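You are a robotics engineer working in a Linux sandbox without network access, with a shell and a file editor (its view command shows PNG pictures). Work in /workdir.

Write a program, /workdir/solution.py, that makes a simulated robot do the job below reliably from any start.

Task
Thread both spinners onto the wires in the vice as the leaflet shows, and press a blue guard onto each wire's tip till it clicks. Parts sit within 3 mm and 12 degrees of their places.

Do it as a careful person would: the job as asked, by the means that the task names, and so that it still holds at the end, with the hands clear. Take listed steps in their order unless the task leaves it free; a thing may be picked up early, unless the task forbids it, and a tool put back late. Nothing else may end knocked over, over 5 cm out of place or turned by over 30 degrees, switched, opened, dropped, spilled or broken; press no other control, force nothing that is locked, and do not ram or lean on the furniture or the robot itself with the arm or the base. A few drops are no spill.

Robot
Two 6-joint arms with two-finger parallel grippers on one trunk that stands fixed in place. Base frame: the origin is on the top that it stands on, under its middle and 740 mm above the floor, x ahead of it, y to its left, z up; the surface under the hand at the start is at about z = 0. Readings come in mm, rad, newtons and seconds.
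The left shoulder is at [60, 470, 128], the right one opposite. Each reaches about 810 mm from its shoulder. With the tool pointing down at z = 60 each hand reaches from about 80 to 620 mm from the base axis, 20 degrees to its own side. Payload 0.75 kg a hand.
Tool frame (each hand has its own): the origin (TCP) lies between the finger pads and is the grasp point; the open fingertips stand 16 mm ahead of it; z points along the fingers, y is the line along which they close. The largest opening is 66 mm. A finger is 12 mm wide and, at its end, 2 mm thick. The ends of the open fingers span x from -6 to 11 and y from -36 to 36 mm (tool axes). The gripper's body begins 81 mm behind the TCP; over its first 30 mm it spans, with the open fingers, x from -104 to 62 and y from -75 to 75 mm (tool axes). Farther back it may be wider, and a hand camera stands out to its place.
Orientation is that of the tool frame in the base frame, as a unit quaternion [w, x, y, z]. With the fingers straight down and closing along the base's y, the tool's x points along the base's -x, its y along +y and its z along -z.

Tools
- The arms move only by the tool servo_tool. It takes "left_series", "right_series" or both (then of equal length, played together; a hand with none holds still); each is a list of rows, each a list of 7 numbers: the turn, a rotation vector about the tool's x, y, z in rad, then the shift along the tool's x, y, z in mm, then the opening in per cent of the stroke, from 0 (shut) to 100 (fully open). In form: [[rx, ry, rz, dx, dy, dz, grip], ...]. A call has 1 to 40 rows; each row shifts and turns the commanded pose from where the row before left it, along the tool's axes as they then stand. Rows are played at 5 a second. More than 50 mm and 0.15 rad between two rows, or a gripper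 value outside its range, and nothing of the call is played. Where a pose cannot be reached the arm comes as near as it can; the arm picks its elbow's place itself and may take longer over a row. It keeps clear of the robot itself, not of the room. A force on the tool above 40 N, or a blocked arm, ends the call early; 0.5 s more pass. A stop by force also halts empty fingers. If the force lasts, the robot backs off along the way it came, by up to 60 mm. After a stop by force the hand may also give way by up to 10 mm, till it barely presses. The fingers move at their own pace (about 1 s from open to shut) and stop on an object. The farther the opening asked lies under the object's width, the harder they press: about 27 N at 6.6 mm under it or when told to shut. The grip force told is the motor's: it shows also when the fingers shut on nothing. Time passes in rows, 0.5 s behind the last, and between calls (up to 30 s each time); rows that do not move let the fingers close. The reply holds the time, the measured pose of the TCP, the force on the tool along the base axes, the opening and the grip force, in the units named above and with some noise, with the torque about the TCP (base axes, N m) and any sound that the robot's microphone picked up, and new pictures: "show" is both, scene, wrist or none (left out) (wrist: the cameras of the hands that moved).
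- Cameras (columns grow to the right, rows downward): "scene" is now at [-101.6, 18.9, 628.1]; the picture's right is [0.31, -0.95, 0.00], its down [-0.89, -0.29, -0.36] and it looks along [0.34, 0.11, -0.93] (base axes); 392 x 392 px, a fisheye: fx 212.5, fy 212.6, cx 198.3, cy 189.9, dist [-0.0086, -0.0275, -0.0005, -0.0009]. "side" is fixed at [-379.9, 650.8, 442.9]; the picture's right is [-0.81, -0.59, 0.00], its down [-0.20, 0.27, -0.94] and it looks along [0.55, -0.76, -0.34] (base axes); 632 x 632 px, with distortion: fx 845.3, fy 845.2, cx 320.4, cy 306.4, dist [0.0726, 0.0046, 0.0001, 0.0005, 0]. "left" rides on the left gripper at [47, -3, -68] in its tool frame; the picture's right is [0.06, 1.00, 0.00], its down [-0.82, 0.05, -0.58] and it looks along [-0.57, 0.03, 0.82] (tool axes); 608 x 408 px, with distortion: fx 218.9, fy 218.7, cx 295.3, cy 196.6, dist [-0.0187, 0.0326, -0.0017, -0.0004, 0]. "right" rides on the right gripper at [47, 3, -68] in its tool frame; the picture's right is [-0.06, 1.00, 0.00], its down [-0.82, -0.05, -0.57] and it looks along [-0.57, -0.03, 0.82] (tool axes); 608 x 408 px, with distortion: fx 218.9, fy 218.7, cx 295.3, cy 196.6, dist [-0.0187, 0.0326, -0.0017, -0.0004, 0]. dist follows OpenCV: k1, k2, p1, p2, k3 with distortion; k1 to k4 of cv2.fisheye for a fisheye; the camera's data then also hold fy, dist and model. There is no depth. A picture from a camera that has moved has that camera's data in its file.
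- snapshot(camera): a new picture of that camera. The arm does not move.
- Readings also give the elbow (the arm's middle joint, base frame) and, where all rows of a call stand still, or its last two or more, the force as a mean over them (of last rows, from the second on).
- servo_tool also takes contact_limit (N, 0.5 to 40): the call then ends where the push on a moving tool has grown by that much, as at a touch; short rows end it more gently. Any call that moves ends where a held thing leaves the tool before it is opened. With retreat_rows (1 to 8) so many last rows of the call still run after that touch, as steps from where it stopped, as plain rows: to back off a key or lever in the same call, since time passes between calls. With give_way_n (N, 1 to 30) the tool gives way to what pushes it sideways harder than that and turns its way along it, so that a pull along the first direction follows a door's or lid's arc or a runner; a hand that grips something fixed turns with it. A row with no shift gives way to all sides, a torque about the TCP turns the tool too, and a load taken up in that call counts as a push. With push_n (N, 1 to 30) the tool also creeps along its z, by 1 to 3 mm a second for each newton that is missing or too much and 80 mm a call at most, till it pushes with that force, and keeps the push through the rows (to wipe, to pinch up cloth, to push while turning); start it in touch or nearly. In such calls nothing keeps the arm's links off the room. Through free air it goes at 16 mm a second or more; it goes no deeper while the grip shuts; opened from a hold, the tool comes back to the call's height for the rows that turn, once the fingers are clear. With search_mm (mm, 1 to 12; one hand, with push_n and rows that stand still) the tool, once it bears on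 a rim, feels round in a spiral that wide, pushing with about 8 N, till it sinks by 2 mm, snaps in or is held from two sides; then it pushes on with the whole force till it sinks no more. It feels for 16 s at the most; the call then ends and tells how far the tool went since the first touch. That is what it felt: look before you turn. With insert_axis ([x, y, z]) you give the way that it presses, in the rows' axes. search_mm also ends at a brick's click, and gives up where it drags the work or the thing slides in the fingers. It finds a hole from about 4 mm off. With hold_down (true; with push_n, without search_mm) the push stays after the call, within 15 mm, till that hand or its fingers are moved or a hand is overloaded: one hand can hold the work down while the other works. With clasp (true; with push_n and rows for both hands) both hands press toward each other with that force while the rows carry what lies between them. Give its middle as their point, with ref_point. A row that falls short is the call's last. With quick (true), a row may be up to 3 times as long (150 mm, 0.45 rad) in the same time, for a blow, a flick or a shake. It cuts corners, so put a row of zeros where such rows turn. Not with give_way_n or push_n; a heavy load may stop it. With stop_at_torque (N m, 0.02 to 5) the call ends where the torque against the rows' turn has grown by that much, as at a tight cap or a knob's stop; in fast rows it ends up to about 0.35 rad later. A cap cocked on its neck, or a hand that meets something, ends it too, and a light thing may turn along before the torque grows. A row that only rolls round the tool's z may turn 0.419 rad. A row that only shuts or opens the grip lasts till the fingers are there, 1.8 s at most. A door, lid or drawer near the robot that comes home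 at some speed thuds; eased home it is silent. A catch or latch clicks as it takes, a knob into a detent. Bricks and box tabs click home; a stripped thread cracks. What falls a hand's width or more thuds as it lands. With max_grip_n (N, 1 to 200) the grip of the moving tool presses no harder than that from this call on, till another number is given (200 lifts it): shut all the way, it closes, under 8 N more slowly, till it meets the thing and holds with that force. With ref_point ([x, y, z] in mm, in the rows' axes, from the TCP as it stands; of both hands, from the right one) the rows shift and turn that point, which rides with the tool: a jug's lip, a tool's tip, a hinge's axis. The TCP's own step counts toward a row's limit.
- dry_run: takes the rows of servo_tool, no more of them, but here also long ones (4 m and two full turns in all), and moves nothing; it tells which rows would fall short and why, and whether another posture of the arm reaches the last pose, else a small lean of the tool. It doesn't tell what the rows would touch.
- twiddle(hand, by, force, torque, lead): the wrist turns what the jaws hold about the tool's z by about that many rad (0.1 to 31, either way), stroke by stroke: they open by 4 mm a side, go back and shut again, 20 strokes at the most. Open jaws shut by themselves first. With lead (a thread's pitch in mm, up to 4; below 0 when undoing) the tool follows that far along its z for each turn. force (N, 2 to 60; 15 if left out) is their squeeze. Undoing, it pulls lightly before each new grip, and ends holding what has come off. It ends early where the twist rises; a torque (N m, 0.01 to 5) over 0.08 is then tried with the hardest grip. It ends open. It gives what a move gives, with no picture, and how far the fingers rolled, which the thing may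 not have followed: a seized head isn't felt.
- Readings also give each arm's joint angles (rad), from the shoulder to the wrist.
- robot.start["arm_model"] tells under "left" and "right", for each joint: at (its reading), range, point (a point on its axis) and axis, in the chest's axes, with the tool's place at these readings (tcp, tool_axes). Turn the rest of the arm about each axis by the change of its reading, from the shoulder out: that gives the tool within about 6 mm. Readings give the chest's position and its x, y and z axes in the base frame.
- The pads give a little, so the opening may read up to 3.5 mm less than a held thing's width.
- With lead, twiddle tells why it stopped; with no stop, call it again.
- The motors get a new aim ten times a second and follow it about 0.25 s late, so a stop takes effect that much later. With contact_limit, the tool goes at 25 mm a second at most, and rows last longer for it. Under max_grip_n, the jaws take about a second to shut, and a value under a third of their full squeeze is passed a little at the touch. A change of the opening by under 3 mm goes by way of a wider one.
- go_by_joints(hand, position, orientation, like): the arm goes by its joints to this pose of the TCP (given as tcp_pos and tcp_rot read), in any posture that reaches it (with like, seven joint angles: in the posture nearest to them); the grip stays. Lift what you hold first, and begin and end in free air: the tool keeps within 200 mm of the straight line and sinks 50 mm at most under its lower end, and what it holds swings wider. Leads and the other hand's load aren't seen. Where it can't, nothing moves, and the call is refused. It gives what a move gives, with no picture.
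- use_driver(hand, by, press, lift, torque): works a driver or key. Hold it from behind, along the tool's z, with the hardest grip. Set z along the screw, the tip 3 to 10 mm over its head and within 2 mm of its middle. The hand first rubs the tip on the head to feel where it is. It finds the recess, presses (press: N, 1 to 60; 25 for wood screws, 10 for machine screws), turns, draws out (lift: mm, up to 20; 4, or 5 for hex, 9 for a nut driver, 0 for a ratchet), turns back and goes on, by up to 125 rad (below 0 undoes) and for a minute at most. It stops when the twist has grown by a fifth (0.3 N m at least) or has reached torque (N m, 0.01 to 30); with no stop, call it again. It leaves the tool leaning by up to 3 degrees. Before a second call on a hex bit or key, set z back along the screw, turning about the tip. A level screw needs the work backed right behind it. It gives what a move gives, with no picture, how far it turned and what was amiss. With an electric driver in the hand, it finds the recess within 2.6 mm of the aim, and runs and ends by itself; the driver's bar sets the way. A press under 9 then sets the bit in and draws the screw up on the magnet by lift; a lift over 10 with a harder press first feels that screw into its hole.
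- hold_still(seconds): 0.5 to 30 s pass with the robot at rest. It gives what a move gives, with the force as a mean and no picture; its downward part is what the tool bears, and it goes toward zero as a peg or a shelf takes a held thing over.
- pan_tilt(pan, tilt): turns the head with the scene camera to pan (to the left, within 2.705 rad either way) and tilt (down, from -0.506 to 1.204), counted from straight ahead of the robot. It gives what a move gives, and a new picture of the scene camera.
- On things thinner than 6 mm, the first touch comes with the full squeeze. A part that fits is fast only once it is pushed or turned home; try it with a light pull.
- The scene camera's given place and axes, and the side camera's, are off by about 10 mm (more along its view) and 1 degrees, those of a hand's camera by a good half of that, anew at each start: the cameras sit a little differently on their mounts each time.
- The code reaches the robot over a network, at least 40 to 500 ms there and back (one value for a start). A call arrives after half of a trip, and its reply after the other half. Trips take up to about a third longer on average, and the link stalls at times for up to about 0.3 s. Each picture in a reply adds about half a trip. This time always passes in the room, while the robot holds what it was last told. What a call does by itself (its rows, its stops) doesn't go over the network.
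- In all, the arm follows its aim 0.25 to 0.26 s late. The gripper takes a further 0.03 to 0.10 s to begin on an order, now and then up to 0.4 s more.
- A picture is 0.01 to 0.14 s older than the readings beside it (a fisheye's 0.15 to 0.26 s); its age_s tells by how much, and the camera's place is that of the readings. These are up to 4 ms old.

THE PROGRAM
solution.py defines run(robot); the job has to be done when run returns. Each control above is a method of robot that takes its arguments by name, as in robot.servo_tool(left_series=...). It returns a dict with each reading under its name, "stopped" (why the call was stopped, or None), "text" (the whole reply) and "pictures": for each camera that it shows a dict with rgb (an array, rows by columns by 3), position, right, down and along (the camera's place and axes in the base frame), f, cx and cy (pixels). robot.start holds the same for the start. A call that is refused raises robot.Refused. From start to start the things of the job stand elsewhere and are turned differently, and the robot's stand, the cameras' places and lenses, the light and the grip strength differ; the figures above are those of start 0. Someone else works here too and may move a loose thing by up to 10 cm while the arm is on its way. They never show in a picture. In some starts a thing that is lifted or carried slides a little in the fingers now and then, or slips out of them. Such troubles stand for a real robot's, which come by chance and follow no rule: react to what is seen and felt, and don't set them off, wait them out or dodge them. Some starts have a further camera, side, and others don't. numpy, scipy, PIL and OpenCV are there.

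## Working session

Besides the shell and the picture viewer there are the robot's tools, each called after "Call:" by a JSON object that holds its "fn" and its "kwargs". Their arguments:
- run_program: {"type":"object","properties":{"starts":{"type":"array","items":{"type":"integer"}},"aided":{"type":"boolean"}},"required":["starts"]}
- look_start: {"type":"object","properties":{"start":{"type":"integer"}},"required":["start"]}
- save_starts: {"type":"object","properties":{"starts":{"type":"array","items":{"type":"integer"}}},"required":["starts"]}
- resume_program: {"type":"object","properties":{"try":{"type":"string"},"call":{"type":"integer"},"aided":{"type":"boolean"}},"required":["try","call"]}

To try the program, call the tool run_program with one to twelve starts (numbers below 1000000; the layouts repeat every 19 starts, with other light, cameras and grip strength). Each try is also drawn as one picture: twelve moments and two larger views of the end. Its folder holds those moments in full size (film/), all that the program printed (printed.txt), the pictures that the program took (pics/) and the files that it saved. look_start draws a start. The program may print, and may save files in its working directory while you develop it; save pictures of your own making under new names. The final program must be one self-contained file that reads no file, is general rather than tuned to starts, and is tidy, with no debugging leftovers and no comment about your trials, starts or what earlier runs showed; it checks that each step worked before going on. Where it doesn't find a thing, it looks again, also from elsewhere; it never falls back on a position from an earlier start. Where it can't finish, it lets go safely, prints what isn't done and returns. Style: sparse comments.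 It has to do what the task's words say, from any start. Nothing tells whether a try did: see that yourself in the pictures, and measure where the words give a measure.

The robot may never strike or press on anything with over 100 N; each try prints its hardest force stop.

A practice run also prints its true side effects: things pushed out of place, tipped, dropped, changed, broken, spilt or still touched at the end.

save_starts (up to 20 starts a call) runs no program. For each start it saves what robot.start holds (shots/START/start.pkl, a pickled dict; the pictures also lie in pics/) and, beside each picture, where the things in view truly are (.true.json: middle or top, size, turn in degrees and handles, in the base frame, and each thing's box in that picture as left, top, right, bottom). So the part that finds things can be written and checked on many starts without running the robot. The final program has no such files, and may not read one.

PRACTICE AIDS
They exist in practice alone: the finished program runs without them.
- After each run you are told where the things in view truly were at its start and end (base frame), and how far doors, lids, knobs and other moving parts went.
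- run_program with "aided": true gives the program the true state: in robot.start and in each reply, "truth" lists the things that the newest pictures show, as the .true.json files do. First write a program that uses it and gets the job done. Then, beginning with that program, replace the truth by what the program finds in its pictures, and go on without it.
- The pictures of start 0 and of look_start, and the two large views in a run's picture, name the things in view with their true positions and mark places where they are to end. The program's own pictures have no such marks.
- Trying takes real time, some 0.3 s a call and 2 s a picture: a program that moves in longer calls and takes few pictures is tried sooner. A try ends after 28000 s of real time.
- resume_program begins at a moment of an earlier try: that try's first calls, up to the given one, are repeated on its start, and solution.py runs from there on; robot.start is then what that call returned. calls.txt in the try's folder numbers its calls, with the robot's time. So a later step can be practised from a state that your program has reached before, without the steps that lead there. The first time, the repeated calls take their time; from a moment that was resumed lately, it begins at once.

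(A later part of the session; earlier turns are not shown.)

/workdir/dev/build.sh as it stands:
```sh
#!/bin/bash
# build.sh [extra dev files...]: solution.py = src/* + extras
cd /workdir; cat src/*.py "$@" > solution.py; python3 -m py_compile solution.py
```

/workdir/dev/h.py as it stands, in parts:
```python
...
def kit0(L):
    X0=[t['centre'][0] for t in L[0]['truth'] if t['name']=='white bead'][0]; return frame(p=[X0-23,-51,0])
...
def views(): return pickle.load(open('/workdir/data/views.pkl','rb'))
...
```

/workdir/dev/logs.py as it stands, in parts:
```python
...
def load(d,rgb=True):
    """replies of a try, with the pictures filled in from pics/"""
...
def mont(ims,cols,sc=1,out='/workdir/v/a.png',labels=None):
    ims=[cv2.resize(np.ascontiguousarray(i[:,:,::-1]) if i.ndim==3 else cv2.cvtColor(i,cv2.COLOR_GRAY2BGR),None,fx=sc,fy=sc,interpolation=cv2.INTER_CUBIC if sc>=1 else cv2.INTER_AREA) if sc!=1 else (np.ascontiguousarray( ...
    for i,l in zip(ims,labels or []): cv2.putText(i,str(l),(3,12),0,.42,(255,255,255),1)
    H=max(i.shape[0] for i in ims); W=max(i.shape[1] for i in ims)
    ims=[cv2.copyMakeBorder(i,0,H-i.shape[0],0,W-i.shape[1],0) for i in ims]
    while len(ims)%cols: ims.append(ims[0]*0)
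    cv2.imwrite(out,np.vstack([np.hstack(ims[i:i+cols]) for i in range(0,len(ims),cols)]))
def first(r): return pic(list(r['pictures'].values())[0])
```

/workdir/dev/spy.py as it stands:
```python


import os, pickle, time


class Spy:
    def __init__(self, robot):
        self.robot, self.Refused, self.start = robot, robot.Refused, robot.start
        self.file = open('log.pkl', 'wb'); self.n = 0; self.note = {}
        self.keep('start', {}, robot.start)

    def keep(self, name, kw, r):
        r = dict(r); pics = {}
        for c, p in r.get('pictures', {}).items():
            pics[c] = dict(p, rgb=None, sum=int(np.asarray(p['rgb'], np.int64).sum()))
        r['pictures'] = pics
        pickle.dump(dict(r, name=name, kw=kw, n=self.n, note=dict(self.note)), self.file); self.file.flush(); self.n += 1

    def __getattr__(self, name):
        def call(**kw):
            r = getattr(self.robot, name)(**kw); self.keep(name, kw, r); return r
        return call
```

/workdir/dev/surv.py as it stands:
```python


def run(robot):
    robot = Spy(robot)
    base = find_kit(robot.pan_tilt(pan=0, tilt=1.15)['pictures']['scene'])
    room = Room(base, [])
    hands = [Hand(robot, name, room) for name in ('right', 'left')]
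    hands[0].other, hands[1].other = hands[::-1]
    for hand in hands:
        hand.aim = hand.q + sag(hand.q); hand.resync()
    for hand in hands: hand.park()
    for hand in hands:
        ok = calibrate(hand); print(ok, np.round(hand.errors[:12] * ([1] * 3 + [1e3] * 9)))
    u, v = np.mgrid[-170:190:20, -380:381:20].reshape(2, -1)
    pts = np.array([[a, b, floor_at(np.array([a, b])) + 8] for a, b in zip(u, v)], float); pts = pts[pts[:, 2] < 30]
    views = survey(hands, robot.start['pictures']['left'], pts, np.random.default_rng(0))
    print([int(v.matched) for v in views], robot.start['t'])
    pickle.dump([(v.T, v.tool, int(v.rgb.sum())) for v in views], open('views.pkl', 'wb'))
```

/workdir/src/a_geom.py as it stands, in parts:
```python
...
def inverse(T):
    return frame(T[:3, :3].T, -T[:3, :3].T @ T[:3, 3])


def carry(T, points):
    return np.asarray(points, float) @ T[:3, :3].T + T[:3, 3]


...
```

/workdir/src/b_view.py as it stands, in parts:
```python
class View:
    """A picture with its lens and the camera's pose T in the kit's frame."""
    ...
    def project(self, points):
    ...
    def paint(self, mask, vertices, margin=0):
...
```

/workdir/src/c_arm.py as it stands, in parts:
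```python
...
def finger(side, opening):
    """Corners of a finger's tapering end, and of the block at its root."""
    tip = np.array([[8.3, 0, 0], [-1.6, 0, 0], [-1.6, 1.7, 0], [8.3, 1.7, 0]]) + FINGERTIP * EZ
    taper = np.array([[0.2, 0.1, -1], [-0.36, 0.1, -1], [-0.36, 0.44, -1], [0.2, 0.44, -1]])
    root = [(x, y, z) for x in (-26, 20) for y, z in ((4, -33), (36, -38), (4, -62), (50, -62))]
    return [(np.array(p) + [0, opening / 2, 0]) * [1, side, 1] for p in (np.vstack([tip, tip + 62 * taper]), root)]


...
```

View /workdir/start0/pics/000_side.png

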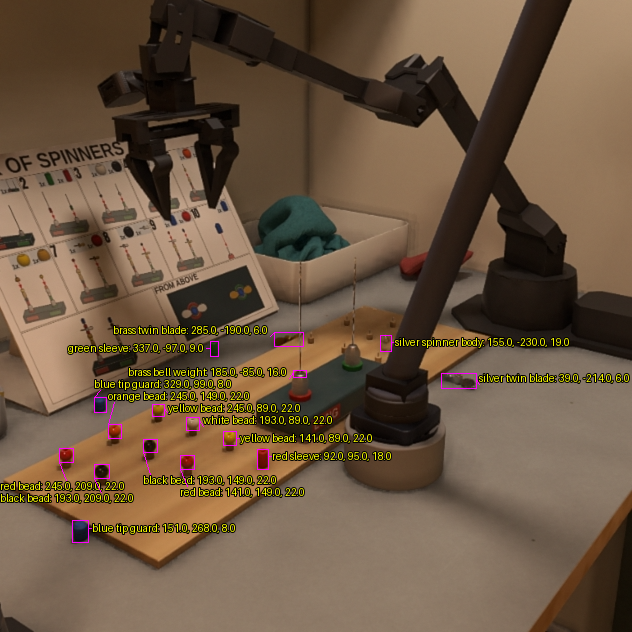

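View /workdir/start0/pics/000_right.png

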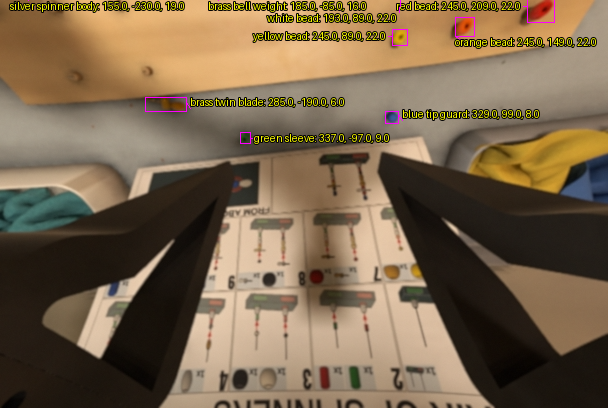

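```bash
cd /workdir; sed -i 's/^PEGS = .*/PEGS = np.array([(u, v) for u in (-29, 23, 75) for v in (-140, 140, 200)]\n                + [(-29, -200), (23, -200), (23, -260), (75, -225), (23, 260), (75, 260)], float)/' src/d_kit.py; dev/build.sh dev/spy.py dev/surv.py; ls runs; grep -n PEGS -A1 src/d_kit.py | head
```

```text
002_start1
003_start1
004_start1
005_start1
005_start20
006_start1
007_start12
007_start13
007_start14
007_start3
007_start8
008_start12
008_start13
008_start14
008_start16
008_start3
008_start4
008_start8
008_start9
5:PEGS = np.array([(u, v) for u in (-29, 23, 75) for v in (-140, 140, 200)]
6-                + [(-29, -200), (23, -200), (23, -260), (75, -225), (23, 260), (75, 260)], float)
```

Call:
{"fn": "run_program", "kwargs": {"starts": [0,3,4,6], "aided": true}}

```text
start 0: the program ran to its end; ended at 85 s after 35 calls; force stops 0; side effects: none; picture: runs/009_start0/film.png
truly, at the start (base frame, mm): red sleeve middle [92.0, 95.0, 18.0], turned 121.0 degrees; black bead middle [193.0, 149.0, 22.0], turned -90.0 degrees; yellow bead middle [245.0, 89.0, 22.0], turned -90.0 degrees; brass bell weight middle [185.0, -85.0, 16.0], turned 139.0 degrees; red bead middle [141.0, 149.0, 22.0], turned -90.0 degrees; silver twin blade middle [39.0, -214.0, 6.0], turned -9.0 degrees; red bead middle [245.0, 209.0, 22.0], turned -90.0 degrees; green sleeve middle [337.0, -97.0, 9.0], turned 81.0 degrees; white bead middle [193.0, 89.0, 22.0], turned -90.0 degrees; silver spinner body middle [155.0, -230.0, 19.0], turned 57.0 degrees; orange bead middle [245.0, 149.0, 22.0], turned -90.0 degrees; yellow bead middle [141.0, 89.0, 22.0], turned -90.0 degrees; brass twin blade middle [285.0, -190.0, 6.0], turned -106.0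 degrees; black bead middle [193.0, 209.0, 22.0], turned -90.0 degrees; blue tip guard middle [151.0, 268.0, 8.0], turned -160.0 degrees; blue tip guard middle [329.0, 99.0, 8.0], turned -39.0 degrees
truly, at the end (base frame, mm): red sleeve middle [92.0, 95.0, 18.0], turned 121.0 degrees; black bead middle [193.0, 149.0, 22.0], turned -90.0 degrees; brass spinner body middle [90.0, -188.0, 22.0], turned -41.0 degrees; yellow bead middle [245.0, 89.0, 22.0], turned -90.0 degrees; brass bell weight middle [185.0, -85.0, 16.0], turned 139.0 degrees; red bead middle [141.0, 149.0, 22.0], turned -90.0 degrees; silver twin blade middle [39.0, -214.0, 6.0], turned -9.0 degrees; red bead middle [245.0, 209.0, 22.0], turned -90.0 degrees; green sleeve middle [337.0, -97.0, 9.0], turned 81.0 degrees; white bead middle [193.0, 89.0, 22.0], turned -90.0 degrees; silver spinner body middle [155.0, -230.0, 19.0], turned 57.0 degrees; orange bead middle [245.0, 149.0, 22.0], turned -90.0 degrees; yellow bead middle [141.0, 89.0, 22.0], turned -90.0 degrees; brass twin blade middle [285.0, -190.0, 6.0], turned -106.0 degrees; black bead middle [193.0, 209.0, 22.0], turned -90.0 degrees; blue tip guard middle [151.0, 268.0, 8.0], turned -160.0 degrees
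False [  7. -22.   0.   0.   1.  -9.  -4.  -1.  -1.   3.   8.  47.]
True [  4. -15.  -0.   0.   2.   5.   2.   1.  -1. -51. -37.  26.]
[104, 41, 205, 135, 251, 244, 146, 170, 196, 122, 244, 96, 231, 327, 218, 132, 82, 231] 0.0

start 3: the program ran to its end; ended at 71 s after 35 calls; force stops 0; side effects: none; picture: runs/009_start3/film.png
truly, at the start (base frame, mm): red sleeve middle [139.0, 59.0, 18.0], turned -51.0 degrees; black bead middle [243.0, 149.0, 22.0], turned -90.0 degrees; brass spinner body middle [162.0, 120.0, 22.0], turned -87.0 degrees; yellow bead middle [295.0, 89.0, 22.0], turned -90.0 degrees; brass bell weight middle [73.0, -68.0, 7.0], turned 166.0 degrees; red bead middle [191.0, 149.0, 22.0], turned -90.0 degrees; silver twin blade middle [143.0, -296.0, 15.0], turned 107.0 degrees; red bead middle [295.0, 209.0, 22.0], turned -90.0 degrees; green sleeve middle [225.0, -47.0, 18.0], turned -166.0 degrees; white bead middle [243.0, 89.0, 22.0], turned -90.0 degrees; silver spinner body middle [310.0, -94.0, 19.0], turned -75.0 degrees; orange bead middle [295.0, 149.0, 22.0], turned -90.0 degrees; yellow bead middle [191.0, 89.0, 22.0], turned -90.0 degrees; brass twin blade middle [377.0, -219.0, 6.0], turned -39.0 degrees; black bead middle [243.0, 209.0, 22.0], turned -90.0 degrees; blue tip guard middle [340.0, -49.0, 8.0], turned 159.0 degrees
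truly, at the end (base frame, mm): red sleeve middle [139.0, 59.0, 18.0], turned -51.0 degrees; black bead middle [243.0, 149.0, 22.0], turned -90.0 degrees; brass spinner body middle [162.0, 120.0, 22.0], turned -87.0 degrees; yellow bead middle [295.0, 89.0, 22.0], turned -90.0 degrees; brass bell weight middle [73.0, -68.0, 7.0], turned 166.0 degrees; red bead middle [191.0, 149.0, 22.0], turned -90.0 degrees; silver twin blade middle [143.0, -296.0, 15.0], turned 107.0 degrees; red bead middle [295.0, 209.0, 22.0], turned -90.0 degrees; green sleeve middle [225.0, -47.0, 18.0], turned -166.0 degrees; white bead middle [243.0, 89.0, 22.0], turned -90.0 degrees; silver spinner body middle [310.0, -94.0, 19.0], turned -75.0 degrees; orange bead middle [295.0, 149.0, 22.0], turned -90.0 degrees; yellow bead middle [191.0, 89.0, 22.0], turned -90.0 degrees; brass twin blade middle [377.0, -219.0, 6.0], turned -39.0 degrees; black bead middle [243.0, 209.0, 22.0], turned -90.0 degrees; blue tip guard middle [340.0, -49.0, 8.0], turned 159.0 degrees
True [  6.  -6.  -0.  -3.  -2.  18.   8.   2.   4. -51.   3.  16.]
True [-11.  -8.   0.  -0.  -1.   9.   4.  -1.   0.  26.  -1. -32.]
[241, 74, 129, 335, 24, 125, 147, 104, 272, 269, 149, 215, 147, 229, 225, 101, 75, 219] 0.0

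start 4: the program ran to its end; ended at 80 s after 35 calls; force stops 0; side effects: none; picture: runs/009_start4/film.png
truly, at the start (base frame, mm): red sleeve middle [343.0, -227.0, 9.0], turned 168.0 degrees; black bead middle [243.0, 149.0, 22.0], turned -90.0 degrees; brass spinner body middle [255.0, -339.0, 22.0], turned 124.0 degrees; yellow bead middle [295.0, 89.0, 22.0], turned -90.0 degrees; brass bell weight middle [135.0, -183.0, 16.0], turned -160.0 degrees; red bead middle [191.0, 149.0, 22.0], turned -90.0 degrees; silver twin blade middle [186.0, -351.0, 15.0], turned -97.0 degrees; red bead middle [295.0, 209.0, 22.0], turned -90.0 degrees; green sleeve middle [94.0, -99.0, 9.0], turned 122.0 degrees; white bead middle [243.0, 89.0, 22.0], turned -90.0 degrees; silver spinner body middle [323.0, 26.0, 19.0], turned -33.0 degrees; orange bead middle [295.0, 149.0, 22.0], turned -90.0 degrees; yellow bead middle [191.0, 89.0, 22.0], turned -90.0 degrees; brass twin blade middle [256.0, -235.0, 15.0], turned 129.0 degrees; black bead middle [243.0, 209.0, 22.0], turned -90.0 degrees; blue tip guard middle [351.0, -85.0, 8.0], turned 158.0 degrees
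truly, at the end (base frame, mm): red sleeve middle [343.0, -227.0, 9.0], turned 168.0 degrees; black bead middle [243.0, 149.0, 22.0], turned -90.0 degrees; brass spinner body middle [255.0, -339.0, 22.0], turned 124.0 degrees; yellow bead middle [295.0, 89.0, 22.0], turned -90.0 degrees; brass bell weight middle [135.0, -183.0, 16.0], turned -160.0 degrees; red bead middle [191.0, 149.0, 22.0], turned -90.0 degrees; silver twin blade middle [186.0, -351.0, 15.0], turned -97.0 degrees; red bead middle [295.0, 209.0, 22.0], turned -90.0 degrees; green sleeve middle [94.0, -99.0, 9.0], turned 122.0 degrees; white bead middle [243.0, 89.0, 22.0], turned -90.0 degrees; silver spinner body middle [323.0, 26.0, 19.0], turned -33.0 degrees; orange bead middle [295.0, 149.0, 22.0], turned -90.0 degrees; yellow bead middle [191.0, 89.0, 22.0], turned -90.0 degrees; brass twin blade middle [256.0, -235.0, 15.0], turned 129.0 degrees; black bead middle [243.0, 209.0, 22.0], turned -90.0 degrees; blue tip guard middle [351.0, -85.0, 8.0], turned 158.0 degrees
True [-22.  -1.   0.  -2.  -3. -12.  -5.   1.  -3.  38.  -2. -41.]
True [-13.  -0.  -0.   1.  -2.  -7.  -3.   1.   0.  15.   1.  -7.]
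[239, 55, 338, 284, 234, 239, 95, 431, 185, 42, 163, 227, 142, 244, 211, 84, 64, 208] 0.0

start 6: the program ran to its end; ended at 73 s after 35 calls; force stops 0; side effects: none; picture: runs/009_start6/film.png
truly, at the start (base frame, mm): red sleeve middle [323.0, -371.0, 5.0], turned 34.0 degrees; black bead middle [243.0, 149.0, 22.0], turned -90.0 degrees; brass spinner body middle [314.0, -23.0, 22.0], turned -11.0 degrees; yellow bead middle [295.0, 89.0, 22.0], turned -90.0 degrees; brass bell weight middle [340.0, -136.0, 7.0], turned -153.0 degrees; red bead middle [191.0, 149.0, 22.0], turned -90.0 degrees; silver twin blade middle [132.0, -303.0, 15.0], turned 34.0 degrees; red bead middle [295.0, 209.0, 22.0], turned -90.0 degrees; green sleeve middle [391.0, -219.0, 9.0], turned 127.0 degrees; white bead middle [243.0, 89.0, 22.0], turned -90.0 degrees; silver spinner body middle [136.0, -235.0, 19.0], turned 86.0 degrees; orange bead middle [295.0, 149.0, 22.0], turned -90.0 degrees; yellow bead middle [191.0, 89.0, 22.0], turned -90.0 degrees; brass twin blade middle [391.0, -111.0, 6.0], turned -67.0 degrees; black bead middle [243.0, 209.0, 22.0], turned -90.0 degrees; blue tip guard middle [147.0, -201.0, 17.0], turned 132.0 degrees
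truly, at the end (base frame, mm): red sleeve middle [323.0, -371.0, 5.0], turned 34.0 degrees; black bead middle [243.0, 149.0, 22.0], turned -90.0 degrees; brass spinner body middle [314.0, -23.0, 22.0], turned -11.0 degrees; yellow bead middle [295.0, 89.0, 22.0], turned -90.0 degrees; brass bell weight middle [340.0, -136.0, 7.0], turned -153.0 degrees; red bead middle [191.0, 149.0, 22.0], turned -90.0 degrees; silver twin blade middle [132.0, -303.0, 15.0], turned 34.0 degrees; red bead middle [295.0, 209.0, 22.0], turned -90.0 degrees; green sleeve middle [391.0, -219.0, 9.0], turned 127.0 degrees; white bead middle [243.0, 89.0, 22.0], turned -90.0 degrees; silver spinner body middle [136.0, -235.0, 19.0], turned 86.0 degrees; orange bead middle [295.0, 149.0, 22.0], turned -90.0 degrees; yellow bead middle [191.0, 89.0, 22.0], turned -90.0 degrees; brass twin blade middle [391.0, -111.0, 6.0], turned -67.0 degrees; black bead middle [243.0, 209.0, 22.0], turned -90.0 degrees; blue tip guard middle [147.0, -201.0, 17.0], turned 132.0 degrees
True [ 18.  14.   0.  -3.  -2.   5.   2.   3.  -1.   0.  13. -22.]
True [13. 13.  0. -0.  1.  7.  3. -0.  1. -2. 15. 22.]
[123, 173, 266, 109, 89, 178, 54, 24, 75, 193, 266, 270, 163, 52, 76, 295, 226, 279] 0.0
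```

```bash
cd /workdir
cat > dev/sv.py <<'E'
from dev.h import *
def survey_views(run):
    L=load(run); S=pickle.load(open('/workdir/runs/'+run+'/views.pkl','rb'))
    rs=[r for r in L if r.get('pictures') and r['name']=='servo_tool'][-len(S):]
    out=[]
    for r,(T,tool,_) in zip(rs,S):
        name=list(r['pictures'])[0]
        v=View(first(r),T); v.tool=tool; v.hand=name; v.truth=r.get('truth')
        for side in (-1,1):
            for P in finger(side,r[name+'_width']): v.paint(v.hidden,carry(tool,P),2)
        out.append(v)
    return L,out
def all_truth(L):
    K=inverse(kit0(L)); seen={}
    for r in L:
        cnt={}
        for t in r.get('truth') or []:
            if 'centre' not in t: continue
            p=carry(K,t['centre']); key=t['name']
            if key.endswith('bead') or 'guard' in key: key+=str(np.round(p[:2]/30).astype(int))
            seen[key]=dict(t,p=p)
    return list(seen.values())
if __name__=='__main__':
    L,V=survey_views(sys.argv[1]); tr=all_truth(L); print(tr[0]); ims=[]
    for v in V:
        im=np.clip(v.rgb,0,255).astype(np.uint8).copy()
        for t in tr: cv2.circle(im,tuple(np.round(v.project(t['p'])).astype(int)),12,(255,0,255),1)
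        ims.append(im)
    mont(ims,4,0.6,labels=[v.hand for v in V])
E
python3 -m dev.sv 009_start0
```

```text
{'name': 'red sleeve', 'centre': [92.0, 95.0, 18.0], 'size': [10.0, 10.0, 18.0], 'yaw': 121.0, 'tilt': 0, 'foot_top_z': [9.0, 27.0], 'p': array([-78., 146.,  18.])}
```

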